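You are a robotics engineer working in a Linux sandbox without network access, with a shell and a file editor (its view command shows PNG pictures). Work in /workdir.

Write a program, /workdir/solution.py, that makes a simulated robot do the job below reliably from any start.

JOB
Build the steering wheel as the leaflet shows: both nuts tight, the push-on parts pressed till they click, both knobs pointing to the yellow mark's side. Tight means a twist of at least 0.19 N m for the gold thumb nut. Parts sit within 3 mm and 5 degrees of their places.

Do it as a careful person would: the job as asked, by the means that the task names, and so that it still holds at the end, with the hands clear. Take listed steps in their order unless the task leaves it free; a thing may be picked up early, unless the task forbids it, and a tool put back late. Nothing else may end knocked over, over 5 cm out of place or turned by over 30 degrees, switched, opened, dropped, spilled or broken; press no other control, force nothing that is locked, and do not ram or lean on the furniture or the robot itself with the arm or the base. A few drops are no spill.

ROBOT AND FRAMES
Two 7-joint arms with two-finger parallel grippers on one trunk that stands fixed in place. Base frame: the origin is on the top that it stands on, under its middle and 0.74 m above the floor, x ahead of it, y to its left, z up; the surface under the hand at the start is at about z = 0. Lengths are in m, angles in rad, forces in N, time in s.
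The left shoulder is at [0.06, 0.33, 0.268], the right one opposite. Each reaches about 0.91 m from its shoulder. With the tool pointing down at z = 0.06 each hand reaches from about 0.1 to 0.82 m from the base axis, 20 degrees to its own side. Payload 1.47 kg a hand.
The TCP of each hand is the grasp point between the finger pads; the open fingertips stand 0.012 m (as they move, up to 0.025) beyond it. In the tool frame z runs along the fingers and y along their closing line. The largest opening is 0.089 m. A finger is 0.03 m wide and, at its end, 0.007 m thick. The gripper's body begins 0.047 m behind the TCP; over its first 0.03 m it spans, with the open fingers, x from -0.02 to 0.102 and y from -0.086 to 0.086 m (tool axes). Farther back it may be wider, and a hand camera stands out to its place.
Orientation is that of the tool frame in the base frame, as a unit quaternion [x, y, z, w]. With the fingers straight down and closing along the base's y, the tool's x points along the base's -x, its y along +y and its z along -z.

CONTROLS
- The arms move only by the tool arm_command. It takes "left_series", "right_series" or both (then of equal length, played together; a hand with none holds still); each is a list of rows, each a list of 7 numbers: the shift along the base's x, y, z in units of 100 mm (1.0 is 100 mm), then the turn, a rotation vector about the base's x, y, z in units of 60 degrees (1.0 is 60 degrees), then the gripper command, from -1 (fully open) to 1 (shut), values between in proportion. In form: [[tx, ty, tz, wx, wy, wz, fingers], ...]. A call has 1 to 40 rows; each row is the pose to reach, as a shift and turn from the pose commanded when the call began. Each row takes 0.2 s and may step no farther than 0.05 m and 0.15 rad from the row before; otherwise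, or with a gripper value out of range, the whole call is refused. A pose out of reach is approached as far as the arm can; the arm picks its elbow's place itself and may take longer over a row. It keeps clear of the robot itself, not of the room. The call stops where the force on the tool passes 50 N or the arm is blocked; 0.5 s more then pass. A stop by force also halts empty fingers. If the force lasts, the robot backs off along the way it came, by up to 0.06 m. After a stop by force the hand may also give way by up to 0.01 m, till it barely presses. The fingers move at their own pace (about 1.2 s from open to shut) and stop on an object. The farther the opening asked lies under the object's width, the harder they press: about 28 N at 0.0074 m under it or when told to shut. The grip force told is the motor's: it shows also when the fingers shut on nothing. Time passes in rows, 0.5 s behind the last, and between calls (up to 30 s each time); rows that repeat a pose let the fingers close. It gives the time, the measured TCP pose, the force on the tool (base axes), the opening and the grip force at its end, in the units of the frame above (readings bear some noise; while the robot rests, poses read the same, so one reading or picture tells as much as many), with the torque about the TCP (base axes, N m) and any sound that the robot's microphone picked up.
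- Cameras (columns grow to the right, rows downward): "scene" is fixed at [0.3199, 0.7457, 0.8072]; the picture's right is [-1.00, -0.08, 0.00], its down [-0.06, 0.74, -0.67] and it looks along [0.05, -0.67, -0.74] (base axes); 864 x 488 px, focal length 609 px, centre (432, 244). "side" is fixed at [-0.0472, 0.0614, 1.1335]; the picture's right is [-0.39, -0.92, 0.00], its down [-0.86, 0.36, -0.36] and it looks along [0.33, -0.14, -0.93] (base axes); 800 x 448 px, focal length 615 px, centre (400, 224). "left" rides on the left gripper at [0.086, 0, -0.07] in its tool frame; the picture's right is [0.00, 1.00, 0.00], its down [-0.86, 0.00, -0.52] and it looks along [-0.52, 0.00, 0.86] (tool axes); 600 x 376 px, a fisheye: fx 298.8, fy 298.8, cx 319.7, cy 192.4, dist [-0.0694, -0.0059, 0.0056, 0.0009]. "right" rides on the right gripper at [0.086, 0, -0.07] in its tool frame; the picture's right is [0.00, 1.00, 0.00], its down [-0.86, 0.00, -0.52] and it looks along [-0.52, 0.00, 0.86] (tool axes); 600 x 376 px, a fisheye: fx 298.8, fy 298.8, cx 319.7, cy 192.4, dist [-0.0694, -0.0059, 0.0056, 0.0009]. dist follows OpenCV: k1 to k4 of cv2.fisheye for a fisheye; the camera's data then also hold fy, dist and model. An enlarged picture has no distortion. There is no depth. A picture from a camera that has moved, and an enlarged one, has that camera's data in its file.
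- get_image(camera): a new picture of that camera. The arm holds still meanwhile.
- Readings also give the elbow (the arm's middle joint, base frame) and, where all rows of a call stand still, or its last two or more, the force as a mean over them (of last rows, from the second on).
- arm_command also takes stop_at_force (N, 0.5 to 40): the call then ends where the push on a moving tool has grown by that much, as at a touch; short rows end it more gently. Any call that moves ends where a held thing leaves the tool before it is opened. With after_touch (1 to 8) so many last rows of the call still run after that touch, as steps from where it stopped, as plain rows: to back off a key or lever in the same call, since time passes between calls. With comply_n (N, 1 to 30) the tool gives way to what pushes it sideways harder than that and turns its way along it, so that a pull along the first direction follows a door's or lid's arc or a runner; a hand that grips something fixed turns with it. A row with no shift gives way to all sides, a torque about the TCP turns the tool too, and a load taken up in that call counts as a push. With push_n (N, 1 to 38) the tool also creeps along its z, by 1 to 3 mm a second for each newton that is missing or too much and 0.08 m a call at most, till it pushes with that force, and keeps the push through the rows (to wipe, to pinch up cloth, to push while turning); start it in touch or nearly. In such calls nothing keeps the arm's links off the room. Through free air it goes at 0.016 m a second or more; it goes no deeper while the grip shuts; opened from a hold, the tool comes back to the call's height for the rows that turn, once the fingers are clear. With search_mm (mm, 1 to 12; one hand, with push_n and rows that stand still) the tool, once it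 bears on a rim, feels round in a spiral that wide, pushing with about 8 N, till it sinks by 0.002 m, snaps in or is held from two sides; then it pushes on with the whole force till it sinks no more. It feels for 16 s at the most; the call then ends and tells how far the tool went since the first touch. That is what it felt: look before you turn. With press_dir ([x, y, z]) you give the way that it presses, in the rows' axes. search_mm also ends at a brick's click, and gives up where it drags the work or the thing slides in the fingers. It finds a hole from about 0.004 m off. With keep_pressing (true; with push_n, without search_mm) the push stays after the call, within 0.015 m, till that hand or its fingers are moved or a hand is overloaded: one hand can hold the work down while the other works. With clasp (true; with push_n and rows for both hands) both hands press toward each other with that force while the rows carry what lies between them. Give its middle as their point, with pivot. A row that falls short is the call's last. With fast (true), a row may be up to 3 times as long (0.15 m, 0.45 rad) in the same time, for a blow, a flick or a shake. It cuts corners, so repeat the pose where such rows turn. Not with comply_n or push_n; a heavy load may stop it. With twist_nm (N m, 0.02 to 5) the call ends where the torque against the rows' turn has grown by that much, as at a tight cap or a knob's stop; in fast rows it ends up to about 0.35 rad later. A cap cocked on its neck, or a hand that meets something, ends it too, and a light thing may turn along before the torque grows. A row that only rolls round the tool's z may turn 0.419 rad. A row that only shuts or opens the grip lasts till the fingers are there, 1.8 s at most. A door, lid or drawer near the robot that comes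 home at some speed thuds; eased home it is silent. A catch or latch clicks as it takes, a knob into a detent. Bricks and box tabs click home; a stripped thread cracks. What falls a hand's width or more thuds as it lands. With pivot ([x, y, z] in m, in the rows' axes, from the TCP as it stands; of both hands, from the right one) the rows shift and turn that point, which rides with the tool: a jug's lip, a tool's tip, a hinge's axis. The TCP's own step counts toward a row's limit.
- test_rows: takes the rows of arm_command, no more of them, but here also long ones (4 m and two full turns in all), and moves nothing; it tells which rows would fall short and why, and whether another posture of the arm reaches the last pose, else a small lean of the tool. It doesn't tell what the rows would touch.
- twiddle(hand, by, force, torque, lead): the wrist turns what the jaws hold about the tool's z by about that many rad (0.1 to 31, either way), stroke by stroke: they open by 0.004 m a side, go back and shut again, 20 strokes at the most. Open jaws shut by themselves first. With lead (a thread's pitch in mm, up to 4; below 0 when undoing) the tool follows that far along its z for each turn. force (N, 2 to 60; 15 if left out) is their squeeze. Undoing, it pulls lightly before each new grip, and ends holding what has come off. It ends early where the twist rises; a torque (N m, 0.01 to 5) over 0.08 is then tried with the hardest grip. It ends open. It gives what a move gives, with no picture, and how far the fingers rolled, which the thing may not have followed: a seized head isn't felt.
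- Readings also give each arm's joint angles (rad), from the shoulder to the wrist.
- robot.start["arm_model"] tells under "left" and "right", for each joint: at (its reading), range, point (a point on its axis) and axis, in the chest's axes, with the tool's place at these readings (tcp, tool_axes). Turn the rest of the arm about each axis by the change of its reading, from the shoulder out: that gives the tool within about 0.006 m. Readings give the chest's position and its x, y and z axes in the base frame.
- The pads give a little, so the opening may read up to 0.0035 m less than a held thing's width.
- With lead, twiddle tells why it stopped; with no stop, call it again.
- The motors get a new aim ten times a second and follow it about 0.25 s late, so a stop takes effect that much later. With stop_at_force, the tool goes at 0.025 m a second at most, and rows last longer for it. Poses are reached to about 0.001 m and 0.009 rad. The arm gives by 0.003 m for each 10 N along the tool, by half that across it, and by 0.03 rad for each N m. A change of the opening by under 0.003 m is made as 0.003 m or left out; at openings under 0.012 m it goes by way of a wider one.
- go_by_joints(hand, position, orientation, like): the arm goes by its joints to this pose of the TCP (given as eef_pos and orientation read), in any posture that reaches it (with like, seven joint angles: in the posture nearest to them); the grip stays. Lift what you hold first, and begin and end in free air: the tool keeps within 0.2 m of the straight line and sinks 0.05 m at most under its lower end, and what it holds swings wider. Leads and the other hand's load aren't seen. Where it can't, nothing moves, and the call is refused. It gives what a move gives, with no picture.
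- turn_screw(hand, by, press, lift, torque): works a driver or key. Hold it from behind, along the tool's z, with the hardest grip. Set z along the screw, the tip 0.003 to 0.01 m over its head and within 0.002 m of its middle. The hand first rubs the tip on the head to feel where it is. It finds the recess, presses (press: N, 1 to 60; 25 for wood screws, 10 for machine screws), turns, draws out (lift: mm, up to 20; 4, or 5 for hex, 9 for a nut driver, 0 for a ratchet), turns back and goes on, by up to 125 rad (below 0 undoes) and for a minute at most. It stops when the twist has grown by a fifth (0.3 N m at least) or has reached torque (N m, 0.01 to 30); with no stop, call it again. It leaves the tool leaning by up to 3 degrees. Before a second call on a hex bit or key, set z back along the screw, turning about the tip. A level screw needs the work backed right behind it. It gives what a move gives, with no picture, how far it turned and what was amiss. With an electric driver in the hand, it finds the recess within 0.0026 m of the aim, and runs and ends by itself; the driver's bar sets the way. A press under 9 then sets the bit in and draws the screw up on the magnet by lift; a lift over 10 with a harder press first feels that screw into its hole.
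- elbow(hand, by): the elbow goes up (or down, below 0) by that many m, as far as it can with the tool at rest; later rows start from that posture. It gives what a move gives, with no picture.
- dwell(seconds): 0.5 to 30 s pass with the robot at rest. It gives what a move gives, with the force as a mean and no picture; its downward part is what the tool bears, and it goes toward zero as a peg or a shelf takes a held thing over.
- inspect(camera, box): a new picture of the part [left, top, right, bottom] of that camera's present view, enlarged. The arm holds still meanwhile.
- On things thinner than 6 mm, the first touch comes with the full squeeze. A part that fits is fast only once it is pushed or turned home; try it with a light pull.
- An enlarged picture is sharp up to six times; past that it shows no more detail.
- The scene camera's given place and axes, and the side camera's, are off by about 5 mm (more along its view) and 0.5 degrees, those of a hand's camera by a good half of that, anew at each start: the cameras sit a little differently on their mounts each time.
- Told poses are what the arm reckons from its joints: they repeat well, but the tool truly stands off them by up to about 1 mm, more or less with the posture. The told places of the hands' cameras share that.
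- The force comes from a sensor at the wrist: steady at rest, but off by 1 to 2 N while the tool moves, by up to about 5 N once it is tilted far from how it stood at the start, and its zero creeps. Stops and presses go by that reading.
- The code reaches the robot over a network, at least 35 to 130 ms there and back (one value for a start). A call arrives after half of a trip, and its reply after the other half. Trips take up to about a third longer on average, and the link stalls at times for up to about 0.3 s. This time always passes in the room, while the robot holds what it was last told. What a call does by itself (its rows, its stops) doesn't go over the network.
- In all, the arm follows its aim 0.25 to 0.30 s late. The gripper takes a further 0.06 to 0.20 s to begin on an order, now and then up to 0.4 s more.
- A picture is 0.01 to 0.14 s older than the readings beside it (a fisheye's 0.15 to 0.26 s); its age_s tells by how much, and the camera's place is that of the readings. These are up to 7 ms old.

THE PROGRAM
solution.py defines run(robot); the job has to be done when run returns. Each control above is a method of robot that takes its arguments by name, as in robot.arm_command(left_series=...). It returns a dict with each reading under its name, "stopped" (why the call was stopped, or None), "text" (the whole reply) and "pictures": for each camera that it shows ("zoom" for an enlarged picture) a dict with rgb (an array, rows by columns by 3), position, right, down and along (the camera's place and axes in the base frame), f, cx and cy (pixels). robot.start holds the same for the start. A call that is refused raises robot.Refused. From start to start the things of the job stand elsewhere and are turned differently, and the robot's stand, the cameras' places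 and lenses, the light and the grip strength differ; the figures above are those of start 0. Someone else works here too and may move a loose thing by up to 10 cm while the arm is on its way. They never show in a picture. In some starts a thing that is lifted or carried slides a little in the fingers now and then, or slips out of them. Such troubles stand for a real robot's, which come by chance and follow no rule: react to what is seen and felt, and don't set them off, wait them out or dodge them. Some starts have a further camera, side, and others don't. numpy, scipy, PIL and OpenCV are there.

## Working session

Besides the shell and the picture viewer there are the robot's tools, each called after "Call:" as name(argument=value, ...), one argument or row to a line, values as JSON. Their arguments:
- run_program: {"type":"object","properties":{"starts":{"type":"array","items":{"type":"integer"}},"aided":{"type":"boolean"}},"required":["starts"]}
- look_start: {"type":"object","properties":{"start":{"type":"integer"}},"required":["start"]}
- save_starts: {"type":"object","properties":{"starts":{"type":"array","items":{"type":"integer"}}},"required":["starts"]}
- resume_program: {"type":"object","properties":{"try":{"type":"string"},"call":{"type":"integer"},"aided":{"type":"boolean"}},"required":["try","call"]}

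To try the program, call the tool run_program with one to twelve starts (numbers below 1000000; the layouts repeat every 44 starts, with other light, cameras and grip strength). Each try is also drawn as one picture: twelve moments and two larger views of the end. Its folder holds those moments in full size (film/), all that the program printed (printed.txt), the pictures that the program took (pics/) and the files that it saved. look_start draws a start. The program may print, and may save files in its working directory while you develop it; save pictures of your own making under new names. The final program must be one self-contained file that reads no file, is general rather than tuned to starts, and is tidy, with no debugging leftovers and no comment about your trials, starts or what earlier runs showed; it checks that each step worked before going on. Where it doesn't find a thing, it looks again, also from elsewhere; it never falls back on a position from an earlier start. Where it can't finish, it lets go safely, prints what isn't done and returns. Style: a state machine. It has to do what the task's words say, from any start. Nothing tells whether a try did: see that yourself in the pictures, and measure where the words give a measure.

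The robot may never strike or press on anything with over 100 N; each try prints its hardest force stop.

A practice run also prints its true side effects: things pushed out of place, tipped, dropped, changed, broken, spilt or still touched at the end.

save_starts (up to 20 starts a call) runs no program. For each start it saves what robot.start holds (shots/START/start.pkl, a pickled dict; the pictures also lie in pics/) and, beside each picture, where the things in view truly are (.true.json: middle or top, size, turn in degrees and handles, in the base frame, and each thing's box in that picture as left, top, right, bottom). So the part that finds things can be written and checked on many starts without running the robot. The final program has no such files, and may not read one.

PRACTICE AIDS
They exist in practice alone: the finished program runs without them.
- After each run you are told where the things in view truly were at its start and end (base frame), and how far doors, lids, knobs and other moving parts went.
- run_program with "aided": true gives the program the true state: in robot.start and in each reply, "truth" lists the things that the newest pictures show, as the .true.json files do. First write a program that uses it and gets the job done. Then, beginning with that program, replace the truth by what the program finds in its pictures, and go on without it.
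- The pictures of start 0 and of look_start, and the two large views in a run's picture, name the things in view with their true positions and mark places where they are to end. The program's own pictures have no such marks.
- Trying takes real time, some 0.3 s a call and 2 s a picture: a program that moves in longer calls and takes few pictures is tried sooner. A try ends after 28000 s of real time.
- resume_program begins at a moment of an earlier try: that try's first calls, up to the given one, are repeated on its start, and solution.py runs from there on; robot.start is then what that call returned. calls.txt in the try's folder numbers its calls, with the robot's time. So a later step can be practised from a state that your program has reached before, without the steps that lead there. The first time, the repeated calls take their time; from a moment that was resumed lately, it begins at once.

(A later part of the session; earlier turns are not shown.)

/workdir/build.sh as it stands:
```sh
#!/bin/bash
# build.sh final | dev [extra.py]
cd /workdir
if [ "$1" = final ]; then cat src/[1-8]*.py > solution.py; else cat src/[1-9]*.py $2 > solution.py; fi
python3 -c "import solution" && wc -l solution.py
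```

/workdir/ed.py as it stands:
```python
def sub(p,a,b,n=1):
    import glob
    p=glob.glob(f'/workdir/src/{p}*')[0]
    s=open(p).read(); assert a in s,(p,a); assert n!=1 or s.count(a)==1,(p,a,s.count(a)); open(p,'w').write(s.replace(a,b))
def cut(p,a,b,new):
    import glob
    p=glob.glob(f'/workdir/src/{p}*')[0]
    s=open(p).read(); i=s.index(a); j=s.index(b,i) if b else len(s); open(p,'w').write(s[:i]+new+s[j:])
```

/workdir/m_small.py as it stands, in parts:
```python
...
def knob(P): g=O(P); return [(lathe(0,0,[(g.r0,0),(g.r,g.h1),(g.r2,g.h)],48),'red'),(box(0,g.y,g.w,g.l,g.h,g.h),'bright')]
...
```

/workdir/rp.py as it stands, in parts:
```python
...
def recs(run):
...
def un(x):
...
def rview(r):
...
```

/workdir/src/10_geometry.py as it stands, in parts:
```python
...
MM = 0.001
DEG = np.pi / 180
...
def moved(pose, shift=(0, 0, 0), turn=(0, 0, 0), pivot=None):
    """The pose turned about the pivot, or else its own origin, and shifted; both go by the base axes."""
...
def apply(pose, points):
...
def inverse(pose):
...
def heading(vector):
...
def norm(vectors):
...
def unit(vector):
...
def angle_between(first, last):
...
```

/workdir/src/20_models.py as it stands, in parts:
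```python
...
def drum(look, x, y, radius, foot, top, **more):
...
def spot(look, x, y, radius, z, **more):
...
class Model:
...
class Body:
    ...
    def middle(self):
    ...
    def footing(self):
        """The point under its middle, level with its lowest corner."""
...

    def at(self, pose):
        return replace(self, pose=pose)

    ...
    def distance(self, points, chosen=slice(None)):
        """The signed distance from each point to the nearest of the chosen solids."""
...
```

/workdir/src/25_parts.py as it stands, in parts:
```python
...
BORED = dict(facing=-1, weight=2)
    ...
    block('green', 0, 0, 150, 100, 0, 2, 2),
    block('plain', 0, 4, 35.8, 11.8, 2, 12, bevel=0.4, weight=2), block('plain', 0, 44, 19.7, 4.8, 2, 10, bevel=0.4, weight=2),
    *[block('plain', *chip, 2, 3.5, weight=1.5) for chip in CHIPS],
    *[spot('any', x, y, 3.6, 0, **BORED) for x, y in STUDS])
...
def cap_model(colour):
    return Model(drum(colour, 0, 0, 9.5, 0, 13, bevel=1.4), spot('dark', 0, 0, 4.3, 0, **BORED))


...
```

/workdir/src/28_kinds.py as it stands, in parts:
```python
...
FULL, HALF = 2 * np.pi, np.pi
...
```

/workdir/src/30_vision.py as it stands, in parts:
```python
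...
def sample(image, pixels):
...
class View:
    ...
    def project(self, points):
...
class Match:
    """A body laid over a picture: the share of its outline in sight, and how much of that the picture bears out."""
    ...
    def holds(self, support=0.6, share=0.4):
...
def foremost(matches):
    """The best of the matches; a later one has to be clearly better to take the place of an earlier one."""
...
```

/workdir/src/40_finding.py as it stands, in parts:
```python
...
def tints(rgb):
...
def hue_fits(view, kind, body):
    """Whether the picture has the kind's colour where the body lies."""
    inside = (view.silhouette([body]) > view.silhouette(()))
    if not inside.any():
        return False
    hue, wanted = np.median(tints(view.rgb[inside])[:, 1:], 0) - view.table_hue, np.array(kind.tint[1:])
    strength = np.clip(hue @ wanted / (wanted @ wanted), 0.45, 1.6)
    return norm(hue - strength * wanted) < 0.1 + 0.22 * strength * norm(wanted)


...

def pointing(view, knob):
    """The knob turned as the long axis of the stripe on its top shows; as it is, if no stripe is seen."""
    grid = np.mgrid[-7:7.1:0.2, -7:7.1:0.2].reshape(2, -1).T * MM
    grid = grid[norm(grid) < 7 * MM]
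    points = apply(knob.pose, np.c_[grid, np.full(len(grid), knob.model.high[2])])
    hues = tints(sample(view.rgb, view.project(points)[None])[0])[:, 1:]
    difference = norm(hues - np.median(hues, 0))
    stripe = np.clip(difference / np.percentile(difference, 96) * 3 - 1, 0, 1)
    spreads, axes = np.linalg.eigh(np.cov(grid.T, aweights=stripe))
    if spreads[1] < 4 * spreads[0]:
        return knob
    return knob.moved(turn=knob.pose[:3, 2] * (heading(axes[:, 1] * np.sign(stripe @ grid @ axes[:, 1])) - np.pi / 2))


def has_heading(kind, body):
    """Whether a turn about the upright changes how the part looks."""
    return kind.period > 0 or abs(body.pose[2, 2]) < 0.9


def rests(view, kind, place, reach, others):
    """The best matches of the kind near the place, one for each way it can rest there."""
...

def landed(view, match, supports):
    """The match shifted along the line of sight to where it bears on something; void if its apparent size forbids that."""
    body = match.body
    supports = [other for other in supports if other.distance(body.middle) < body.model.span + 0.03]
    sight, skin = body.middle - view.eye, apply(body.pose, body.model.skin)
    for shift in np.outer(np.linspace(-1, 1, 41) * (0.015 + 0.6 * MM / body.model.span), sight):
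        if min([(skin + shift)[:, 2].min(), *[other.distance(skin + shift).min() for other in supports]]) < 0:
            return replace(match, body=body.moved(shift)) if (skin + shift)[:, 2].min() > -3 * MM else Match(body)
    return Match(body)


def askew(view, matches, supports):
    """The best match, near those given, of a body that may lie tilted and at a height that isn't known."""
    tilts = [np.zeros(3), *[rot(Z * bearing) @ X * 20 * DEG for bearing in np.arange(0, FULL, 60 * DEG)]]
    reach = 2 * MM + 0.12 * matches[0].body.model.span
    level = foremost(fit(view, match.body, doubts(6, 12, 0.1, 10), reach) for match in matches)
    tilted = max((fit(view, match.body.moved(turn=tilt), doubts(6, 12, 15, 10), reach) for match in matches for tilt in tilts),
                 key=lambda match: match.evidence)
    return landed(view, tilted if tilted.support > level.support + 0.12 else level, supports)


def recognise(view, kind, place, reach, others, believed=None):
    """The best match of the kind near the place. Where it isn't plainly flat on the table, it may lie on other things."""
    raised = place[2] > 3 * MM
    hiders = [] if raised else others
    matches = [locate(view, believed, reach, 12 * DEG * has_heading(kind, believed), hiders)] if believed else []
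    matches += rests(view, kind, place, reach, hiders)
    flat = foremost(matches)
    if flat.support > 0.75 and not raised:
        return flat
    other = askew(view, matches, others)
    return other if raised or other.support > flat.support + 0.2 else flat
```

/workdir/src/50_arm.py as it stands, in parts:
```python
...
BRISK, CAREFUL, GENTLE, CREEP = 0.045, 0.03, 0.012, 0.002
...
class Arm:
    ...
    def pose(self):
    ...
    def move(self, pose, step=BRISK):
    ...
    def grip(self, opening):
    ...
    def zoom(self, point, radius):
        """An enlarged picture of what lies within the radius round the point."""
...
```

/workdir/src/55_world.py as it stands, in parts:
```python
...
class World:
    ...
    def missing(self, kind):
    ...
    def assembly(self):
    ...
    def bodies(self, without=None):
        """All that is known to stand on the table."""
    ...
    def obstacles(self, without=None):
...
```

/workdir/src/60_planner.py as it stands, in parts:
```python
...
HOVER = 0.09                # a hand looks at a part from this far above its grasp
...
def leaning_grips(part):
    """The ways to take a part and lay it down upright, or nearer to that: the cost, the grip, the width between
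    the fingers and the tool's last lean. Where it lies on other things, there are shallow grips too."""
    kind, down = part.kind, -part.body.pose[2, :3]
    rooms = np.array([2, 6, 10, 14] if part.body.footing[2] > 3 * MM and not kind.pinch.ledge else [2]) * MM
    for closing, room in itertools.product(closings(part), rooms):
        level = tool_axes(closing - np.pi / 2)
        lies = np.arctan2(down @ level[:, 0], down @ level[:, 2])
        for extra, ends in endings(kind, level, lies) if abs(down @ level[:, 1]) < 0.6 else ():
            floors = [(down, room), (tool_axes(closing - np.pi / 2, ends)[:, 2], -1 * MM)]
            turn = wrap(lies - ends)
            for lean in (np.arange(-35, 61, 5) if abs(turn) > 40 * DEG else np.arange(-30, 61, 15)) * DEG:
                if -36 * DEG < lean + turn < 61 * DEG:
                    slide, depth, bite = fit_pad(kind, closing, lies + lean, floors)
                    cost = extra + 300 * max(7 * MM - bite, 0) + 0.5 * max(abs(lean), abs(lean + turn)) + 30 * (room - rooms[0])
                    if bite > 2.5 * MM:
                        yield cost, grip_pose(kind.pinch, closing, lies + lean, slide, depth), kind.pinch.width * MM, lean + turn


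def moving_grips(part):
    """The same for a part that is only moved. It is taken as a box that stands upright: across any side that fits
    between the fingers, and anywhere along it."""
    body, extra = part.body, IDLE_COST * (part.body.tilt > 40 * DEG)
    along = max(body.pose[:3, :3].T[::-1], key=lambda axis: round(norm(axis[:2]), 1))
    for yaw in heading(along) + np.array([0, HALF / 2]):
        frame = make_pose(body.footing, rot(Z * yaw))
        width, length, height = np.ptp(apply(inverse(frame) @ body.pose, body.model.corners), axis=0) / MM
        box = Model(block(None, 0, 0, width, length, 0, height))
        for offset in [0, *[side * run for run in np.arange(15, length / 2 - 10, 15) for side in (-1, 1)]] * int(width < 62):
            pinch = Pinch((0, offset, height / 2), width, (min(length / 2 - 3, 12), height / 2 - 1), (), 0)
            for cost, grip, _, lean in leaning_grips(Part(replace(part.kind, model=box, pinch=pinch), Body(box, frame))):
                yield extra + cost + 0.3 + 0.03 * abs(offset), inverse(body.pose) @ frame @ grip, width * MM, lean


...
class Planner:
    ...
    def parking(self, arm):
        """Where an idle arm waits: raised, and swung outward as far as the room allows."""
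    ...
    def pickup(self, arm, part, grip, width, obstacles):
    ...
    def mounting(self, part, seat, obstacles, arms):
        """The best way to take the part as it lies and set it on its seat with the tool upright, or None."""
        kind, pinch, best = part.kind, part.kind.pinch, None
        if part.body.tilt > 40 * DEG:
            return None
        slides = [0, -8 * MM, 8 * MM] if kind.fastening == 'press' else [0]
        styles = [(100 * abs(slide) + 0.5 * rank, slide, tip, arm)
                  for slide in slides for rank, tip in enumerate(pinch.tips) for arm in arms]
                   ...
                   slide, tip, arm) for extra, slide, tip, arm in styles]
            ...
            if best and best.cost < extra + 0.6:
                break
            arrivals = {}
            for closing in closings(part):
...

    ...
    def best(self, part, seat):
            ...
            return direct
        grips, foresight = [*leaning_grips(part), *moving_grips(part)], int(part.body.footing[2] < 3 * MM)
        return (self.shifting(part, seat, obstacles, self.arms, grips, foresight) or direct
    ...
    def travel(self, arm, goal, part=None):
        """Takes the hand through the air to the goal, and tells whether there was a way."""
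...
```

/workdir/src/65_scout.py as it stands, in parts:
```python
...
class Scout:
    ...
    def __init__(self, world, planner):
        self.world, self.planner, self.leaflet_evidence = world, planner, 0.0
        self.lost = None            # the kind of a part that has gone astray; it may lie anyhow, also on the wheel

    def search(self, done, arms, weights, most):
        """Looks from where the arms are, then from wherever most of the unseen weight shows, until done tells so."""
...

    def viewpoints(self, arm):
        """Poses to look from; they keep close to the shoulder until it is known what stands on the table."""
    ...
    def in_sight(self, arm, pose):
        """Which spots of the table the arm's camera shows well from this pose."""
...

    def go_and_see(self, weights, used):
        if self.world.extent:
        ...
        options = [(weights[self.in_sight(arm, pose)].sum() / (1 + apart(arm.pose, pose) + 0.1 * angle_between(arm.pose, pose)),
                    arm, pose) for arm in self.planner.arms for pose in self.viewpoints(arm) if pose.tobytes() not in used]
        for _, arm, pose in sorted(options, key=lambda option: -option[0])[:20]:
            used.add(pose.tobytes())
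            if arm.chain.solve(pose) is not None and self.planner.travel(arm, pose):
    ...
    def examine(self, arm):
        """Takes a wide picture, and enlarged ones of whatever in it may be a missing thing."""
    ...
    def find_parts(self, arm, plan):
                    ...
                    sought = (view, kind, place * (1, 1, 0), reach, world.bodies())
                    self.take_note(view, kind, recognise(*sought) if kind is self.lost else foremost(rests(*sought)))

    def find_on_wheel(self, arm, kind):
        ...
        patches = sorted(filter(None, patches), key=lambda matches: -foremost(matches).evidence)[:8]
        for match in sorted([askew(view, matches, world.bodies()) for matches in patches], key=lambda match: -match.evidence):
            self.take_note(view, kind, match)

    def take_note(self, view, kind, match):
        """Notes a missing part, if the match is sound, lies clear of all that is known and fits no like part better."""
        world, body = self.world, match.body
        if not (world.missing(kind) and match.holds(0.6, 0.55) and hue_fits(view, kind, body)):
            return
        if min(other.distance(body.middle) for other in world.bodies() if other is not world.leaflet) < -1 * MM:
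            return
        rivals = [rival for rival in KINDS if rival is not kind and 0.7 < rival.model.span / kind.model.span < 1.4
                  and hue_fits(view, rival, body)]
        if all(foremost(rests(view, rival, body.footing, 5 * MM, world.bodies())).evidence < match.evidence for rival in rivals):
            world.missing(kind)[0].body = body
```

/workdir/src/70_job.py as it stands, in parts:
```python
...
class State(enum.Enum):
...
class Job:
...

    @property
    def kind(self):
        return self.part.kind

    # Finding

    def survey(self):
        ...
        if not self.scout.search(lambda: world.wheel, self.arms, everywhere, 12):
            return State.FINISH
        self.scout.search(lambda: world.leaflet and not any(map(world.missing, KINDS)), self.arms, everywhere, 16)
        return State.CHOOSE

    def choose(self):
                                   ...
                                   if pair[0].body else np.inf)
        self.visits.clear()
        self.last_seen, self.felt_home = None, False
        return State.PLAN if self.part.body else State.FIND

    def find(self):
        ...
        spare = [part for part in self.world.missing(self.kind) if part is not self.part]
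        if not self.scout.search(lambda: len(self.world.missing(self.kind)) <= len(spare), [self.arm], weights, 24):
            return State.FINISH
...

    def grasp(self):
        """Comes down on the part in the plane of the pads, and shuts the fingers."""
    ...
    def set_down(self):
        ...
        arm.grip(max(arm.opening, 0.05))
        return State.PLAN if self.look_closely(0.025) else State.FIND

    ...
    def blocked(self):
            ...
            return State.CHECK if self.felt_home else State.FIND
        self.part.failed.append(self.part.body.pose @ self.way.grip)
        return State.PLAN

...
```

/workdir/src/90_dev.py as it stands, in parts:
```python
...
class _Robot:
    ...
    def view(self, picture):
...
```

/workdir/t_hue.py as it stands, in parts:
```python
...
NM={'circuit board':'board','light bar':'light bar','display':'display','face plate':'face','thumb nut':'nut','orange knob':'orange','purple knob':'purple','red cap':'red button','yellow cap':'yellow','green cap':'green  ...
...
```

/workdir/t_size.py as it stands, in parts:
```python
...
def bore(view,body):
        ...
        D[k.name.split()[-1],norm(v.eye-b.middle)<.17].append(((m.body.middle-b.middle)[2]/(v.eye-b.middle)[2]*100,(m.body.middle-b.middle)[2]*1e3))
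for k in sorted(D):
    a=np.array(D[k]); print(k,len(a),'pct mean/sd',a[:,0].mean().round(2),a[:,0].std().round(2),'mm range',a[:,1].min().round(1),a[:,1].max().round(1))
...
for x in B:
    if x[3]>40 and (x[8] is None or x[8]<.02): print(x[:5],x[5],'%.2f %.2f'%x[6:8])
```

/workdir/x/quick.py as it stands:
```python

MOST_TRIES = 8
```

```bash
cd /workdir && python3 - <<'E'
s=open('t_size.py').read()
a=s.index('    arc=np'); b=s.index('D=coll')
s=s[:a]+'''    grid=np.mgrid[-7:7.1:0.5,-7:7.1:0.5].reshape(2,-1).T*MM; grid=grid[norm(grid)<7.5*MM]
    val=tints(sample(view.rgb,view.project(apply(body.pose,np.c_[grid,np.full(len(grid),z)]))[None])[0])[:,0]
    return up,facing,np.percentile(val[norm(grid)<4.5*MM],20)-np.median(val[norm(grid)>5.5*MM])
'''+s[b:]
s=s.replace("for k in sorted(D):","for k in []:").replace("if x[3]>40 and","if x[3]>40 and x[6]>.2 and")
open('t_size.py','w').write(s)
E
python3 t_size.py 2>&1 | tail -70 | awk '{printf "%s | ", $0} END{print ""}' | sed "s/'027_start//g; s/[()',]//g"
```

```text
upright 152 [-0.1  -0.07 -0.01  0.02] | 11 831 blue cap 90 90 True 0.46 -0.06 | 11 834 blue cap 90 90 True 0.66 -0.05 | 11 838 blue cap 90 90 True 0.82 -0.04 | 11 877 blue cap 90 90 True 0.48 -0.02 | 11 881 blue cap 90 90 True 0.62 -0.01 | 6 399 purple knob 180 None False 0.79 -0.65 | 6 405 purple knob 180 None False 0.95 -0.66 | 6 408 purple knob 180 None False 0.68 -0.53 | 6 411 purple knob 180 None False 0.96 -0.66 | 6 414 purple knob 180 None False 0.68 -0.52 | 6 417 purple knob 180 None False 0.96 -0.66 | 6 420 purple knob 180 None False 0.68 -0.51 | 6 424 purple knob 180 None False 0.45 -0.35 | 6 429 purple knob 180 None False 0.96 -0.66 | 6 432 purple knob 180 None False 0.68 -0.54 | 8 453 orange knob 180 180 False 0.80 -0.50 | 8 457 orange knob 180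 180 False 0.67 -0.47 | 8 476 orange knob 90 90 True 0.46 -0.01 | 8 479 orange knob 90 90 True 0.45 -0.02 | 8 483 orange knob 90 90 True 0.59 -0.02 | 8 756 green cap 90 90 True 0.40 -0.54 | 8 762 green cap 90 90 True 0.40 -0.57 | 8 768 green cap 90 90 True 0.40 -0.59 | 8 774 green cap 90 90 True 0.40 -0.55 | 
```

```bash
cd /workdir && cat t_onwheel.py | head -60; F='s/ q\[[^]]*\]//; s/ +/ /g; s/\[ /[/g; s/arm_/a/'; awk '/== DROPPED light/{n++} n==1' runs/027_start11/log.txt | sed -E "$F" | grep "NOTED\|plan\|recogn" | head -12 | cut -c1-150; grep -m1 "settle.*wheel" runs/027_start11/log.txt; awk '/== DROPPED yellow/{n++} n==1' runs/027_start11/log.txt | sed -E "$F" | grep "NOTED\|plan\|recogn" | head -3 | cut -c1-150;
```

```text
from t_plan import *
rng=np.random.default_rng(int(sys.argv[1]))
def sink(b,bodies):
    skin=apply(b.pose,b.model.skin); bodies=[o for o in bodies if o.distance(b.middle*(1,1,0)+Z*.07)<b.model.span+.03]; osk=np.vstack([apply(o.pose,o.model.skin) for o in bodies]); osk=osk[norm((osk-b.middle)[:,:2])<b.model.span]; osk=np.vstack([osk,[9,9,9]])
    for z in np.arange(0.095,0.04,-0.0007):
        p=skin+Z*z
        if min(p[:,2].min(),*[o.distance(p).min() for o in bodies],b.moved(Z*z).distance(osk).min())<0: break
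    return b.moved(Z*z)
names=sys.argv[3:]; res=collections.Counter()
for it in range(int(sys.argv[2])):
    s=int(rng.choice([0,1,2,3,4,5,6])); w,arms,pl=setup(s); k=[k for k in KINDS if any(n in k.name for n in names)]; k=k[rng.integers(len(k))]
    for q in KINDS[:KINDS.index(k)]:
        for p,seat in zip([p for p in w.parts if p.kind is q],q.seats): p.seat=seat; p.body=None
    p=next(p for p in w.parts if p.kind is k); seat=k.seats[0]
    for tr in range(60):
        rest=rng.integers(len(k.rests)); tilt=rot(rot(Z*rng.uniform(0,7))@X*rng.uniform(0,25 if k.model.span<.07 else 14)*DEG*(k.model.span>.02 or rng.random()<.2))
        loc=np.array([rng.uniform(-.12,.12),rng.uniform(-.06,.06),0])
        if k.model.span>.07: loc*=.4
        b=sink(Body(k.model,k.model.resting(tilt@rot(Z*rng.uniform(0,7))@rot(k.rests[rest]),apply(w.wheel.pose,loc))),w.assembly())
        z=b.footing[2]*1e3
        if min(abs(z-h) for h in (46,52,69,71,66))<1.3 or (k.model.span>.05 and z<80): break
    p.body=b; t0=time.time(); g=pl.best(p,seat); dt=time.time()-t0
    x=ways(pl,g,p,k) if g else 'NONE'; key=(k.name.split()[-1],rest); res[key+(bool(g) and 'NO' not in x,)]+=1
    if 'NO' in x or dt>10: print(s,k.name,'rest',rest,'tilt %.0f'%(b.tilt/DEG),(loc*1e3).round()[:2],'z%.0f'%z,g and desc(g,p),x,'%.1fs'%dt,flush=True)
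print(sorted(res.items()))
 recognise #127 sh0.00 su0.00 ev0 light bar [625. 243.1 10.2] y0.0 t0.0 ERR [169. 74.1 4.2] y101.0 T90
 recognise #128 sh0.22 su0.58 ev9 light bar [733.6 390. 5.5] y118.9 t90.0 ERR [277.6 221. -0.5] y-140.1 T90
 recognise #129 sh0.00 su0.00 ev0 light bar [620.3 230.8 10.2] y0.0 t0.0 ERR [164.3 61.8 4.2] y101.0 T90
 NOTED light bar [439.6 150.1 51. ] y90.0 t90.0 ERR [-16.4 -18.9 45. ] y-169.0 T90
 plan left cost 3.0 turn None open 72 from [-180. -35.] to [313.7 444.5 23.3] [120. 55.] 0.2s
 recognise #134 sh1.00 su0.56 ev20 light bar [457.2 151.1 51. ] y86.4 t119.4 ERR [1.2 -17.9 45. ] y-172.6 T90
 plan left cost 5.3 turn None open 73 from [176.4 -0. ] to [175. 75. 31.] [176.4 -0. ] 1.2s
 recognise #138 sh0.00 su0.00 ev0 light bar [453.1 152.3 61.9] y-89.7 t180.0 ERR [-2.9 -16.7 55.9] y11.3 T90
 recognise #140 sh0.97 su0.83 ev130 light bar [456.8 171. 5.5] y-100.8 t90.0 ERR [0.8 2. -0.5] y0.2 T90
 NOTED light bar [456.8 171. 5.5] y-100.8 t90.0 ERR [0.8 2. -0.5] y0.2 T90
 plan None 0.7s
 plan left cost 1.0 turn 0.0 open 74 from [-79.2 0. ] to [390.4 130.3 79.8] [-179.9 -0. ] 0.0s
      settle #7 sh1.00 su0.75 ev635 wheel [378.4 128.7  44. ] y-89.8 t0.0 ERR [-2.6 -1.3  0. ] y0.2 T0
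 recognise #663 sh1.00 su0.22 ev-43 yellow cap [614.3 77.2 38.1] y-1.9 t69.2 ERR [273.3 -106.8 23.1] y22.1 T180
 NOTED yellow cap [436.7 136. 82.3] y83.8 t80.5 ERR [95.7 -48. 67.3] y107.8 T180
 plan left cost 1.6 turn None open 35 from [176.9 -10. ] to [218.2 89.6 25.8] [-123.1 56.6] 0.4s
```

```bash
cd /workdir && python3 - <<'E'
from ed import *
sub('40',"    return norm(hue - strength * wanted) < 0.1 + 0.22 * strength * norm(wanted)","    return norm(hue - strength * wanted) < max(0.2, 0.1 + 0.22 * strength * norm(wanted))")
sub('25',"    return Model(drum(colour, 0, 0, 9.5, 0, 13, bevel=1.4), spot('dark', 0, 0, 4.3, 0, **BORED))","    return Model(drum(colour, 0, 0, 9.5, 0, 13, bevel=1.4))")
sub('25',"""weight=2),
                 spot('dark', 0, 0, 4.3, 0, **BORED))""","weight=2))")
cut('40','def pointing','def has_heading','''def end_face(view, body, height):
    """Points on an end of a cap or knob, in its own frame, and their tints in the picture."""
    grid = np.mgrid[-7:7.1:0.2, -7:7.1:0.2].reshape(2, -1).T * MM
    grid = grid[norm(grid) < 7 * MM]
    points = apply(body.pose, np.c_[grid, np.full(len(grid), height)])
    return grid, tints(sample(view.rgb, view.project(points)[None])[0])


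def pointing(view, knob):
    """The knob turned as the long axis of the stripe on its top shows; as it is, if no stripe is seen."""
    grid, shades = end_face(view, knob, knob.model.high[2])
    difference = norm(shades[:, 1:] - np.median(shades[:, 1:], 0))
    stripe = np.clip(difference / np.percentile(difference, 96) * 3 - 1, 0, 1)
    spreads, axes = np.linalg.eigh(np.cov(grid.T, aweights=stripe))
    if spreads[1] < 4 * spreads[0]:
        return knob
    return knob.moved(turn=knob.pose[:3, 2] * (heading(axes[:, 1] * np.sign(stripe @ grid @ axes[:, 1])) - np.pi / 2))


def right_way_round(view, kind, match):
    """The outline of a cap or knob hardly tells its ends apart, but only its foot has a dark bore."""
    body = match.body
    sight = unit(apply(inverse(body.pose), view.eye) - body.model.middle)
    if kind.pinch.closing is not None or kind.fastening != 'press' or abs(sight[2]) < 0.35:
        return match
    grid, shades = end_face(view, body, body.model.high[2] * (sight[2] > 0))
    bored = np.percentile(shades[norm(grid) < 4.5 * MM, 0], 20) < np.median(shades[norm(grid) > 5.5 * MM, 0]) - 0.22
    body = body.moved(turn=body.pose[:3, 0] * HALF * (bored == (sight[2] > 0)))
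    return replace(match, body=pointing(view, body) if kind.pointer and body.tilt < 40 * DEG else body)


def turned_like(kind, body, other):
    """The body turned about its own axis, as far as that makes no difference, to stand most like the other."""
    turning = body.pose[:3, :3].T @ other.pose[:3, :3]
    turn = np.arctan2(turning[1, 0] - turning[0, 1], turning[0, 0] + turning[1, 1])
    if kind.period and not (kind.pointer and body.tilt > 40 * DEG):
        turn = round(turn / kind.period) * kind.period
    return body.moved(turn=body.pose[:3, 2] * turn)


''')
cut('40','def landed','def askew','''def landed(view, match, supports):
    """A small part shifted along the line of sight, as far as its apparent size allows, till it bears on something.
    The match is void if the part stays in the air or inside something."""
    body = match.body
    if body.model.span > 0.05:
        return match
    supports = [other for other in supports if other.distance(body.middle) < body.model.span + 0.03]
    skin = apply(body.pose, body.model.skin)
    shifts = np.outer(np.linspace(-0.025, 0.025, 21), body.middle - view.eye)
    gaps = np.array([min([(skin + shift)[:, 2].min(), *[other.distance(skin + shift).min() for other in supports]])
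                     for shift in shifts])
    best = (abs(gaps) + 0.3 * norm(shifts)).argmin()
    return replace(match, body=body.moved(shifts[best])) if abs(gaps[best]) < 2 * MM else Match(body)


''')
sub('40',"""    if flat.support > 0.75 and not raised:
        return flat
    other = askew(view, matches, others)
    return other if raised or other.support > flat.support + 0.2 else flat
""","""    other = flat if flat.support > 0.75 and not raised else askew(view, matches, others)
    return right_way_round(view, kind, other if raised or other.support > flat.support + 0.2 else flat)
""")
E
cat > t_fp.py <<'E'
from t_hue import *
def tnear(r,b,name):
    L=[t for t in r['truth'] or [] if NM[name] in t['name'] and 'mark' not in t['name']]
    return min(L,key=lambda t:norm(np.array(t['centre'])-b.middle),default=None)
seen=set()
for d in sorted(glob.glob('runs/027*/fits/all.pkl')):
    run=d.split('/')[1]
    for r in recs(run):
        if r['result'][0] not in KN: continue
        k=KN[r['result'][0]]; b0=un(r['result']); a=un(r['args'])
        if r['fn']=='askew': a[0]=[Match(b) for b in a[0]]
        elif not(r['fn']=='recognise' and a[1][2]>.003): continue
        key=(run,k.name,r['fn'],*(b0.middle*100).round())
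        if key in seen: continue
        seen.add(key)
        v=rview(r); m=getattr(S,r['fn'])(v,*a); t=tnear(r,m.body,k.name); e=t and (m.body.middle-t['centre'])*1e3
        ok=m.holds(.6,.55) if r['fn']=='askew' else m.holds(.45,.3); ok=ok and hue_fits(v,k,m.body)
        true=t and norm(e)<12
        if ok or true: print(run[9:],r['call'],r['fn'][:3],k.name,'OK' if ok else 'miss','TRUE' if true else 'FALSE' if t else '?','su%.2f sh%.2f z%.0f t%.0f'%(m.support,m.share,m.body.middle[2]*1e3,m.body.tilt/DEG),t and (t['tilt'],e.round(0).tolist()))
E
time python3 t_fp.py 2>&1 | tail -100
```

```text
11 130 ask light bar OK FALSE su0.61 sh1.00 z56 t90 (90, [-17.0, -19.0, 50.0])
11 134 rec light bar OK FALSE su0.56 sh1.00 z51 t119 (90, [1.0, -18.0, 45.0])
11 138 rec light bar OK FALSE su0.47 sh1.00 z58 t180 (90, [-5.0, -16.0, 52.0])
11 162 ask display miss TRUE su0.00 sh0.00 z66 t0 (14, [2.0, 5.0, -4.0])
11 162 ask display OK FALSE su0.74 sh1.00 z71 t95 (14, [34.0, -34.0, 1.0])
11 166 rec display miss TRUE su0.00 sh0.00 z69 t14 (14, [1.0, 3.0, -1.0])
11 169 rec display miss TRUE su0.00 sh0.00 z69 t14 (14, [0.0, 2.0, -1.0])
11 281 ask thumb nut OK TRUE su0.87 sh1.00 z73 t0 (0, [-1.0, 2.0, -4.0])
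11 284 rec thumb nut OK TRUE su0.98 sh1.00 z76 t0 (0, [0.0, 1.0, -1.0])
11 320 rec thumb nut OK TRUE su0.95 sh1.00 z83 t0 (0, [-1.0, 2.0, 2.0])
11 557 ask purple knob OK TRUE su0.94 sh1.00 z81 t0 (0, [1.0, 1.0, -0.0])
11 557 ask purple knob OK TRUE su0.68 sh1.00 z85 t35 (0, [4.0, 1.0, 4.0])
11 560 rec purple knob OK TRUE su0.99 sh1.00 z81 t0 (0, [-2.0, 2.0, -0.0])
11 664 ask yellow cap OK FALSE su0.93 sh1.00 z61 t100 (180, [100.0, -53.0, 46.0])
11 664 ask yellow cap OK FALSE su0.85 sh1.00 z95 t140 (180, [-6.0, -113.0, 80.0])
11 664 ask yellow cap OK FALSE su0.81 sh1.00 z96 t33 (180, [-1.0, 15.0, 81.0])
11 670 rec yellow cap OK FALSE su0.64 sh1.00 z58 t64 (180, [107.0, -54.0, 43.0])
11 673 rec yellow cap OK FALSE su0.78 sh1.00 z60 t102 (180, [103.0, -56.0, 45.0])
11 679 rec yellow cap OK FALSE su0.64 sh1.00 z54 t123 (180, [112.0, -56.0, 39.0])
11 685 ask yellow cap OK FALSE su0.73 sh1.00 z68 t168 (180, [-26.0, -117.0, 53.0])
11 689 rec yellow cap OK FALSE su0.73 sh1.00 z94 t32 (180, [-5.0, -118.0, 79.0])
11 692 rec yellow cap OK FALSE su0.79 sh1.00 z93 t90 (180, [7.0, -121.0, 78.0])
11 697 ask yellow cap OK FALSE su0.69 sh1.00 z62 t8 (180, [6.0, 28.0, 47.0])
11 748 ask yellow cap OK FALSE su0.67 sh1.00 z68 t7 (180, [-8.0, 26.0, 53.0])
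11 748 ask yellow cap OK FALSE su0.67 sh1.00 z68 t7 (180, [-8.0, 27.0, 53.0])
11 748 ask yellow cap OK FALSE su0.81 sh1.00 z61 t102 (180, [108.0, -59.0, 46.0])
11 748 ask yellow cap OK FALSE su0.79 sh1.00 z72 t106 (180, [109.0, -63.0, 57.0])
11 758 ask yellow cap OK FALSE su0.94 sh1.00 z69 t80 (180, [100.0, -60.0, 54.0])
11 825 ask blue cap miss TRUE su0.00 sh0.00 z80 t90 (90, [-1.0, -1.0, 2.0])
11 831 rec blue cap miss TRUE su0.00 sh0.00 z79 t90 (90, [0.0, 3.0, 1.0])
11 834 rec blue cap miss TRUE su0.00 sh0.00 z78 t90 (90, [-0.0, 2.0, 0.0])
11 838 rec blue cap miss TRUE su0.00 sh0.00 z78 t90 (90, [-1.0, 1.0, -0.0])
11 844 rec blue cap OK TRUE su1.00 sh1.00 z79 t90 (90, [-0.0, -1.0, 1.0])
11 851 rec blue cap OK TRUE su1.00 sh1.00 z82 t90 (90, [2.0, -1.0, 4.0])
5 69 ask circuit board OK TRUE su0.94 sh1.00 z78 t6 (5, [-1.0, 1.0, 1.0])
5 69 ask circuit board miss TRUE su0.29 sh1.00 z77 t0 (5, [7.0, -1.0, -0.0])
5 72 rec circuit board OK TRUE su0.93 sh0.99 z78 t6 (5, [-0.0, 1.0, 1.0])
5 74 ask circuit board miss TRUE su0.31 sh0.98 z75 t0 (5, [8.0, 0.0, -2.0])
5 83 ask circuit board miss TRUE su0.33 sh0.98 z78 t0 (5, [8.0, -1.0, 1.0])
6 53 ask circuit board OK TRUE su0.90 sh1.00 z71 t0 (0, [-1.0, -0.0, -1.0])
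6 56 rec circuit board OK TRUE su0.96 sh0.99 z72 t0 (0, [0.0, -1.0, -0.0])
6 214 ask face plate OK TRUE su0.89 sh1.00 z80 t0 (2, [3.0, -2.0, -2.0])
6 219 rec face plate OK TRUE su0.91 sh0.98 z81 t1 (2, [-0.0, -1.0, -1.0])
6 457 ask red cap OK ? su0.97 sh1.00 z72 t0 None
6 457 ask red cap OK ? su1.00 sh1.00 z75 t0 None
6 463 rec red cap OK ? su1.00 sh1.00 z76 t0 None
6 559 ask green cap OK ? su1.00 sh1.00 z48 t0 None
6 562 rec green cap OK ? su0.98 sh1.00 z52 t0 None
6 714 ask hand grip OK ? su0.85 sh1.00 z54 t0 None
6 714 ask hand grip OK ? su0.83 sh1.00 z67 t76 None
6 714 ask hand grip OK ? su0.89 sh0.98 z88 t37 None
6 717 rec hand grip OK ? su0.88 sh1.00 z90 t71 None
8 77 ask circuit board OK TRUE su0.94 sh1.00 z71 t12 (12, [0.0, 2.0, 1.0])
8 84 rec circuit board OK TRUE su0.93 sh0.98 z68 t12 (12, [-2.0, 0.0, -2.0])
8 147 ask light bar OK FALSE su0.83 sh1.00 z71 t90 (0, [-157.0, -379.0, 61.0])
8 147 ask light bar OK FALSE su0.86 sh1.00 z71 t90 (0, [-157.0, -337.0, 61.0])
8 147 ask light bar OK FALSE su0.72 sh1.00 z72 t90 (0, [-158.0, -403.0, 62.0])
8 147 ask light bar OK FALSE su0.67 sh1.00 z72 t90 (0, [-157.0, -294.0, 62.0])
8 158 ask light bar OK FALSE su0.62 sh1.00 z60 t109 (0, [-271.0, -366.0, 50.0])
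8 162 rec light bar OK FALSE su0.60 sh1.00 z50 t180 (0, [-278.0, -359.0, 40.0])
8 166 rec light bar OK FALSE su0.57 sh1.00 z69 t90 (0, [-290.0, -350.0, 59.0])
8 169 rec light bar OK FALSE su0.60 sh1.00 z65 t161 (0, [-267.0, -355.0, 55.0])
8 279 ask thumb nut OK TRUE su0.74 sh1.00 z72 t0 (11, [-1.0, -3.0, -6.0])
8 282 rec thumb nut OK TRUE su0.89 sh1.00 z74 t0 (11, [-3.0, -0.0, -4.0])
8 343 ask thumb nut OK TRUE su0.90 sh1.00 z67 t0 (0, [-6.0, -2.0, -10.0])
8 349 rec thumb nut OK TRUE su0.93 sh1.00 z76 t0 (0, [-1.0, -1.0, -1.0])
8 356 rec thumb nut miss TRUE su0.00 sh0.00 z75 t0 (0, [-1.0, -2.0, -2.0])
8 366 rec thumb nut miss TRUE su0.00 sh0.00 z74 t0 (0, [-2.0, -2.0, -3.0])
8 370 rec thumb nut OK TRUE su0.98 sh1.00 z75 t0 (0, [-2.0, -2.0, -2.0])
8 394 rec thumb nut OK TRUE su0.91 sh1.00 z75 t0 (0, [0.0, -1.0, -2.0])
8 401 rec thumb nut OK TRUE su0.95 sh1.00 z75 t0 (0, [-0.0, -1.0, -2.0])
8 557 ask purple knob OK TRUE su0.83 sh1.00 z69 t0 (8, [-1.0, 1.0, -10.0])
8 563 rec purple knob OK TRUE su0.98 sh1.00 z79 t8 (8, [-1.0, -1.0, 0.0])
8 678 ask yellow cap OK FALSE su0.62 sh1.00 z63 t90 (0, [-10.0, 6.0, -33.0])
8 678 ask yellow cap OK FALSE su0.97 sh1.00 z67 t28 (0, [-9.0, 5.0, -29.0])
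8 686 ask yellow cap OK FALSE su0.90 sh1.00 z55 t90 (0, [100.0, -42.0, -41.0])
8 689 rec yellow cap OK FALSE su0.66 sh1.00 z56 t74 (0, [97.0, -45.0, -40.0])
8 708 ask yellow cap OK FALSE su1.00 sh1.00 z56 t94 (0, [98.0, -42.0, -40.0])
8 725 rec yellow cap OK FALSE su0.80 sh1.00 z55 t90 (0, [98.0, -44.0, -41.0])
8 805 ask blue cap OK FALSE su0.74 sh1.00 z56 t0 (0, [-14.0, -2.0, -40.0])
8 805 ask blue cap OK TRUE su0.84 sh1.00 z98 t13 (0, [1.0, -1.0, 2.0])
real	1m1.343s
user	0m58.048s
sys	0m0.287s
```

```bash
cd /workdir && python3 - <<'E'
from ed import *
cut('40','def landed','def askew','''def landed(view, match, supports):
    """A small part shifted along the line of sight, as far as its apparent size allows, to where it comes to bear on
    something. The match is void if the part stays in the air, or sinks into the table."""
    body = match.body
    supports = [other for other in supports if other.distance(body.middle) < body.model.span + 0.03]
    skin = apply(body.pose, body.model.skin)
    shifts = np.outer(np.linspace(-0.03, 0.03, 25), body.middle - view.eye)
    gaps = np.array([min([(skin + shift)[:, 2].min(), *[other.distance(skin + shift).min() for other in supports]])
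                     for shift in shifts])
    if gaps.min() > 0.4 * body.model.span or (skin + shifts[0])[:, 2].min() < -3 * MM:
        return Match(body)
    first = (gaps < -0.5 * MM).argmax()
    return replace(match, body=body.moved(shifts[first - 1])) if first and body.model.span < 0.05 else match


def mistaken(view, body, known):
    """Whether the body only stands in for a known thing, or a feature of one, that has its colour and about its size."""
    look, span = body.model.solids[0].look, body.model.span
    alike = [apply(other.pose, solid.centre) for other in known for solid in other.model.solids
             if solid.look == look and 0.4 < norm(solid.half) / span < 2]
    sight = unit(body.middle - view.eye)
    return any(norm(np.cross(point - view.eye, sight)) < 0.6 * span for point in alike)


''')
sub('65',"""        self.lost = None            # the kind of a part that has gone astray; it may lie anyhow, also on the wheel
""","""        self.lost = None            # the kind of a part that has gone astray; it may lie anyhow, also on the wheel
        self.ghosts = []            # places on the wheel where it seemed to lie, but didn't
""")
cut('65',"        for match in sorted([askew","        rivals =",'''        for match in sorted([askew(view, matches, world.bodies()) for matches in patches], key=lambda match: -match.evidence):
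            self.take_note(view, kind, right_way_round(view, kind, match))

    def take_note(self, view, kind, match):
        """Notes a missing part, if the match is sound, lies clear of all that is known and fits no like part better."""
        world, body = self.world, match.body
        if not (world.missing(kind) and match.holds(0.6, 0.55) and hue_fits(view, kind, body)):
            return
        if min(other.distance(body.middle) for other in world.bodies() if other is not world.leaflet) < -1 * MM:
            return
        if body.raised and (match.support < 0.7 or mistaken(view, body, world.assembly())
                            or any(norm(body.middle - ghost) < 0.015 for ghost in self.ghosts)):
            return
''')
sub('65',"self.take_note(view, kind, recognise(*sought) if kind is self.lost else foremost(rests(*sought)))",
"match = recognise(*sought) if kind is self.lost else right_way_round(view, kind, foremost(rests(*sought)))\n                    self.take_note(view, kind, match)")
sub('20',"""    def at(self, pose):""","""    @property
    def raised(self):
        \"\"\"Whether it lies on something else than the table.\"\"\"
        return self.footing[2] > 3 * MM

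    def at(self, pose):""")
sub('60',"part.body.footing[2] > 3 * MM and","part.body.raised and")
sub('60',"int(part.body.footing[2] < 3 * MM)","int(not part.body.raised)")
sub('60',"""        for offset in [0, *[side * run for run in np.arange(15, length / 2 - 10, 15) for side in (-1, 1)]] * int(width < 62):""",
"""        runs = [11, *np.arange(25, length / 2 - 5, 15)]
        for offset in [0, *[side * run for run in runs for side in (-1, 1)]] * int(width < 62):""")
E
sed -i 's/^        ok=m.holds(.6,.55) if r\[.fn.\]==.askew. else m.holds(.45,.3); ok=ok and hue_fits(v,k,m.body)/XX/' t_fp.py
python3 - <<'E'
s=open('/workdir/t_fp.py').read()
s=s.replace("ok=m.holds(.6,.55) if r['fn']=='askew' else m.holds(.45,.3); ok=ok and hue_fits(v,k,m.body)","sup=a[1] if r['fn']=='askew' else a[3]; ok=m.holds(.7,.4) and hue_fits(v,k,m.body) and not mistaken(v,m.body,sup) and min(o.distance(m.body.middle) for o in sup)>-.001")
s=s.replace("if ok or true:","if (ok and not true and t) or (true and (not ok or norm(e)>5)):")
open('/workdir/t_fp.py','w').write(s)
E
time python3 t_fp.py 2>&1 | tail -60
```

```text
  File "/workdir/t_fp.py", line 18
    true=t and norm(e)<12
IndentationError: unexpected indent
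real	0m0.042s
user	0m0.025s
sys	0m0.011s
```

```bash
cd /workdir && python3 - <<'E'
s=open('/workdir/t_fp.py').read()
s=s.replace("XX","        sup=a[1] if r['fn']=='askew' else a[3]; ok=m.holds(.7,.4) and hue_fits(v,k,m.body) and not mistaken(v,m.body,sup) and min(o.distance(m.body.middle) for o in sup)>-.001")
open('/workdir/t_fp.py','w').write(s)
E
time python3 t_fp.py 2>&1 | tail -60
```

```text
11 130 ask light bar OK FALSE su0.71 sh1.00 z88 t90 (90, [-17.0, -77.0, 82.0])
11 130 ask light bar OK FALSE su0.79 sh1.00 z90 t90 (90, [-16.0, -58.0, 84.0])
11 162 ask display miss TRUE su0.60 sh1.00 z66 t0 (14, [2.0, 5.0, -4.0])
11 162 ask display OK FALSE su0.74 sh1.00 z71 t95 (14, [34.0, -34.0, 1.0])
11 162 ask display OK FALSE su0.71 sh1.00 z16 t90 (14, [41.0, -72.0, -54.0])
11 557 ask purple knob miss TRUE su0.68 sh1.00 z85 t35 (0, [4.0, 1.0, 4.0])
11 664 ask yellow cap OK FALSE su0.85 sh1.00 z95 t140 (180, [-6.0, -113.0, 80.0])
11 664 ask yellow cap OK FALSE su0.81 sh1.00 z103 t33 (180, [0.0, 15.0, 88.0])
11 673 rec yellow cap OK FALSE su0.78 sh1.00 z61 t102 (180, [103.0, -56.0, 46.0])
11 685 ask yellow cap OK FALSE su0.73 sh1.00 z66 t168 (180, [-32.0, -118.0, 51.0])
11 748 ask yellow cap OK FALSE su0.79 sh1.00 z70 t106 (180, [108.0, -62.0, 55.0])
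5 69 ask circuit board miss TRUE su0.29 sh1.00 z77 t0 (5, [7.0, -1.0, -0.0])
5 74 ask circuit board miss TRUE su0.31 sh0.98 z75 t0 (5, [8.0, 0.0, -2.0])
5 83 ask circuit board miss TRUE su0.33 sh0.98 z78 t0 (5, [8.0, -1.0, 1.0])
8 147 ask light bar OK FALSE su0.83 sh1.00 z81 t90 (0, [-157.0, -375.0, 71.0])
8 147 ask light bar OK FALSE su0.86 sh1.00 z81 t90 (0, [-157.0, -334.0, 71.0])
8 147 ask light bar OK FALSE su0.72 sh1.00 z79 t90 (0, [-157.0, -399.0, 69.0])
8 343 ask thumb nut miss TRUE su0.90 sh1.00 z71 t0 (0, [-3.0, -0.0, -6.0])
8 349 rec thumb nut miss TRUE su0.93 sh1.00 z76 t0 (0, [-1.0, -1.0, -1.0])
8 356 rec thumb nut miss TRUE su0.95 sh1.00 z75 t0 (0, [-1.0, -2.0, -2.0])
8 366 rec thumb nut miss TRUE su0.98 sh1.00 z74 t0 (0, [-2.0, -2.0, -3.0])
8 370 rec thumb nut miss TRUE su0.98 sh1.00 z75 t0 (0, [-2.0, -2.0, -2.0])
8 394 rec thumb nut miss TRUE su0.91 sh1.00 z75 t0 (0, [0.0, -1.0, -2.0])
8 401 rec thumb nut miss TRUE su0.95 sh1.00 z75 t0 (0, [-0.0, -1.0, -2.0])
8 557 ask purple knob miss TRUE su0.25 sh1.00 z79 t90 (8, [0.0, 11.0, -0.0])
8 805 ask blue cap OK FALSE su0.74 sh1.00 z56 t0 (0, [-14.0, -2.0, -40.0])
real	1m5.650s
user	1m1.395s
sys	0m0.263s
```

```bash
cd /workdir && python3 - <<'E'
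from ed import *
cut('65',"        self.lost = None  ","    def viewpoints",'''        self.start_over()

    def start_over(self):
        self.lost = None            # the kind of a part that has gone astray; it may lie anyhow, also on the wheel
        self.ghosts = []            # places on the wheel where it seemed to lie, but didn't
        self.used = set()           # poses that it has been looked for from

    def search(self, done, arms, weights, most):
        """Looks from where the arms are, then from wherever most of the unseen weight shows, until done tells so."""
        weights, ready = weights.copy(), [arm for arm in arms if arm.aim.tobytes() not in self.used]
        for _ in range(most):
            if done():
                break
            try:
                arm = ready.pop(0) if ready else self.go_and_see(weights)
                self.used.add(arm.aim.tobytes())
                weights *= np.where(self.in_sight(arm, arm.pose), 0.15, 1)
                self.examine(arm)
            except (Blocked, arms[0].robot.Refused):
                continue
        return done()

''')
sub('65',"def go_and_see(self, weights, used):","def go_and_see(self, weights):")
sub('65',"""                    arm, pose) for arm in self.planner.arms for pose in self.viewpoints(arm) if pose.tobytes() not in used]""",
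"""                    arm, pose) for arm in self.planner.arms for pose in self.viewpoints(arm) if pose.tobytes() not in self.used]""")
sub('65',"            used.add(pose.tobytes())","            self.used.add(pose.tobytes())")
cut('65',"    def take_note","        rivals =",'''    def credible(self, view, kind, match, support, share):
        """Whether a match is sound and of the kind's colour. On the wheel, where much looks alike, it takes more."""
        body, known = match.body, self.world.assembly()
        if body.raised and (match.support < 0.65 or mistaken(view, body, known)):
            return False
        return match.holds(support, share) and hue_fits(view, kind, body)

    def take_note(self, view, kind, match):
        """Notes a missing part, if the match is credible, lies clear of all that is known and fits no like part better."""
        world, body = self.world, match.body
        if not (world.missing(kind) and self.credible(view, kind, match, 0.6, 0.55)):
            return
        if min(other.distance(body.middle) for other in world.bodies() if other is not world.leaflet) < -1 * MM:
            return
        if any(norm(body.middle - ghost) < 0.015 for ghost in self.ghosts):
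            return
''')
sub('70',"""            return State.FINISH
        self.scout.search(lambda: world.leaflet""","""            return State.FINISH
        self.scout.start_over()
        self.scout.search(lambda: world.leaflet""")
sub('70',"""        self.visits.clear()
""","""        self.visits.clear()
        self.scout.start_over()
""")
cut('70',"        if not self.scout.search(lambda: len(","    def grasp",'''        if self.scout.search(lambda: len(self.world.missing(self.kind)) <= len(spare), [self.arm], weights, 20):
            self.part = self.part if self.part.body else spare[0]
            return State.PLAN
        if not self.scout.ghosts or self.visits[State.FIND] > MOST_TRIES / 2:
            return State.FINISH
        self.scout.start_over()
        return State.FIND

    def lose(self):
        """Gives up the belief in where the part lies."""
        body, self.part.body = self.part.body, None
        self.last_seen = body.middle
        self.scout.ghosts += [body.middle] * bool(body.raised)
        return State.FIND

    def look_closely(self, reach):
        """Finds the part again within reach of where it is believed to lie, and tells whether it is there."""
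        kind, believed = self.kind, self.part.body
        view = self.arm.zoom(believed.middle, kind.model.span + reach)
        match = recognise(view, kind, believed.footing, reach, self.world.bodies(self.part), believed)
        there = self.scout.credible(view, kind, match, 0.45, 0.3)
        self.part.body = turned_like(kind, match.body, believed) if there else believed
        return there

    # Picking

    def plan(self):
        if self.visits[State.PLAN] > MOST_TRIES:
            return State.FINISH
        self.way = self.planner.best(self.part, self.seat)
        if not self.way:
            return self.lose() if self.visits[State.FIND] < 8 else State.FINISH
        self.arm = self.way.arm
        return State.APPROACH

    def approach(self):
        """Comes down over the part in two stages, looking at it from each; if it lies otherwise than thought, plans anew."""
        arm, idle, way, planned = self.arm, self.planner.other(self.arm), self.way, self.part.body.pose @ self.way.grip
        if not (self.planner.travel(idle, self.planner.parking(idle)) and self.planner.travel(arm, moved(planned, Z * HOVER))):
            raise Blocked
        for height, least_opening, reach in ((HOVER, 0.05, 0.02), (0.035, 0, 0.008)):
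            arm.grip(max(way.opening, least_opening))
            arm.move(moved(self.part.body.pose @ way.grip, Z * height), CAREFUL)
            if not self.look_closely(reach):
                return self.lose()
            pose = self.part.body.pose @ way.grip
            station = self.planner.pickup(arm, self.part, way.grip, way.width, self.world.obstacles(self.part))
            if not station or norm((pose - planned)[:3, 3]) > 0.015 or angle_between(pose, planned) > 12 * DEG:
                return State.PLAN
            way.opening = station.opening
        arm.grip(way.opening)
        return State.GRASP

''')
sub('70',"return State.PLAN if self.look_closely(0.025) else State.FIND","return State.PLAN if self.look_closely(0.025) else self.lose()")
sub('70',"        self.part.failed.append(self.part.body.pose @ self.way.grip)\n","        self.part.failed += [self.part.body.pose @ self.way.grip] if self.way else []\n")
E
sed -i 's/^MOST_TRIES = 8/MOST_TRIES = 14/' x/quick.py; ./build.sh dev x/quick.py; cat t_find.py | head -30; ls shots | wc -l; cat t_plan.py | tail -25
```

```text
2110 solution.py
from t_leads import *
def mark_seen(view,wheel):
    pts=apply(wheel.pose,np.array([(0,68,46),(-22,68,46),(22,68,46)])*MM); px=view.project(pts)
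    if not view.shows(px).all() or view.hidden(pts[:1]+Z*MM,[wheel]).any(): return -9
    c=logs(sample(view.rgb,px[None])[0]); return ((c[0]-c[1:])@LOOKS['yellow']).min()
for s in map(int,sys.argv[1:]):
    T=truth(s); W=twheel(T); Lf=tleaf(T); st=load(f'shots/{s}/start.pkl'); vs=[]
    for h in('left','right'):
        p=dict(st['pictures'][h],hand=h,state=st); vs.append(('st'+h[0],wide(p)))
    for f in sorted(glob.glob(f'runs/019_start{s}/s?[lr]*.pkl')): vs.append((f.split('/')[-1][:3],wide(load(f))))
    for n,v in vs:
        t0=time.time()
        try: P=Plan(v,46*MM)
        except Blocked: print(s,n,'noplan'); continue
        o=''
        for sc,p in P.leads((-.76,.19,.02),0.07,WHEEL.span,count=2):
            m=settle(v,Body(WHEEL,make_pose(p*(1,1,0))),0.06,HALF,[]); e=inverse(W.pose)@m.body.pose
            o+=f' | W{sc:.2f} sh{m.share:.2f} su{m.support:.2f} e{norm(e[:2,3])*1e3:.0f} {heading(e[:3,0])/DEG:.0f} mk{mark_seen(v,m.body):.1f}'
        t1=time.time()
        b=Body(LEAFLET,W.pose@make_pose(Y*0.18,rot(X*LEAFLET_SLOPE)))
        m=settle(v,b,0.16,15*DEG,[W]); e=inverse(at_height(W.pose,0))[:3,:3]@(m.body.pose-Lf.pose)[:3,3]
        print(s,n,o,f'|| L sh{m.share:.2f} su{m.support:.2f} e',np.round(e*1e3),f'{heading((Lf.pose[:3,:3]@m.body.pose[:3,:3].T)[:,0])/DEG:.1f} t{t1-t0:.1f} {time.time()-t1:.1f}',flush=True)
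34
        put(a,goal)
    low=arm.chain.solve(P); put(arm,moved(P,Z*.02),g.width,arm.chain.solve(moved(P,Z*.02),low)); b=p.body; p.body=None; arm.load=Body(k.model,inverse(g.grip))
    goal=moved(g.goal,Z*(.02 if g.turn is None else (k.rim-k.foot)*MM+OVER_RIM))
    if arm.joints is None or pl.low_route(arm,goal,p) is None:
        out+=' nolow'
        if next(pl.routes(arm,goal,p),None) is None: out+=' NOCARRY'
    arm.load=None; p.body=b; put(arm,moved(g.goal,Z*.045),.05); return out
def play(s,w,arms,pl,verbose):
    t0=time.time(); out=[]
    for k in KINDS:
        for seat in k.seats:
            p=min([p for p in w.parts if p.kind is k and not p.seat],key=lambda p:apart(p.body.pose,w.seat_pose(k,seat)))
            for it in range(5):
                t1=time.time(); g=pl.best(p,seat); dt=time.time()-t1
                if not g: out.append(f'\n   NONE {k.name} {p.body.middle} {dt:.1f}s'); break
                x=ways(pl,g,p,k)
                if g.turn is not None:
                    if g.cost>4 or dt>6 or x or verbose: out.append(f'\n   mount {k.name} {p.body.middle} {desc(g,p)} {dt:.1f}s{x}')
                    break
                if x or verbose or dt>6 or g.cost>6 or it>1 or False: out.append(f'\n   shift{it} {k.name} {p.body.middle} {desc(g,p)} {dt:.1f}s{x}')
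                p.body=pl.fallen(k,Body(k.model,g.goal@inverse(g.grip)))
            p.seat=seat; p.body=None
    print(s,'%.0fs'%(time.time()-t0),*out,flush=True)
if __name__=='__main__':
  for s in map(int,sys.argv[1:]): play(s,*setup(s),len(sys.argv)==2)
```

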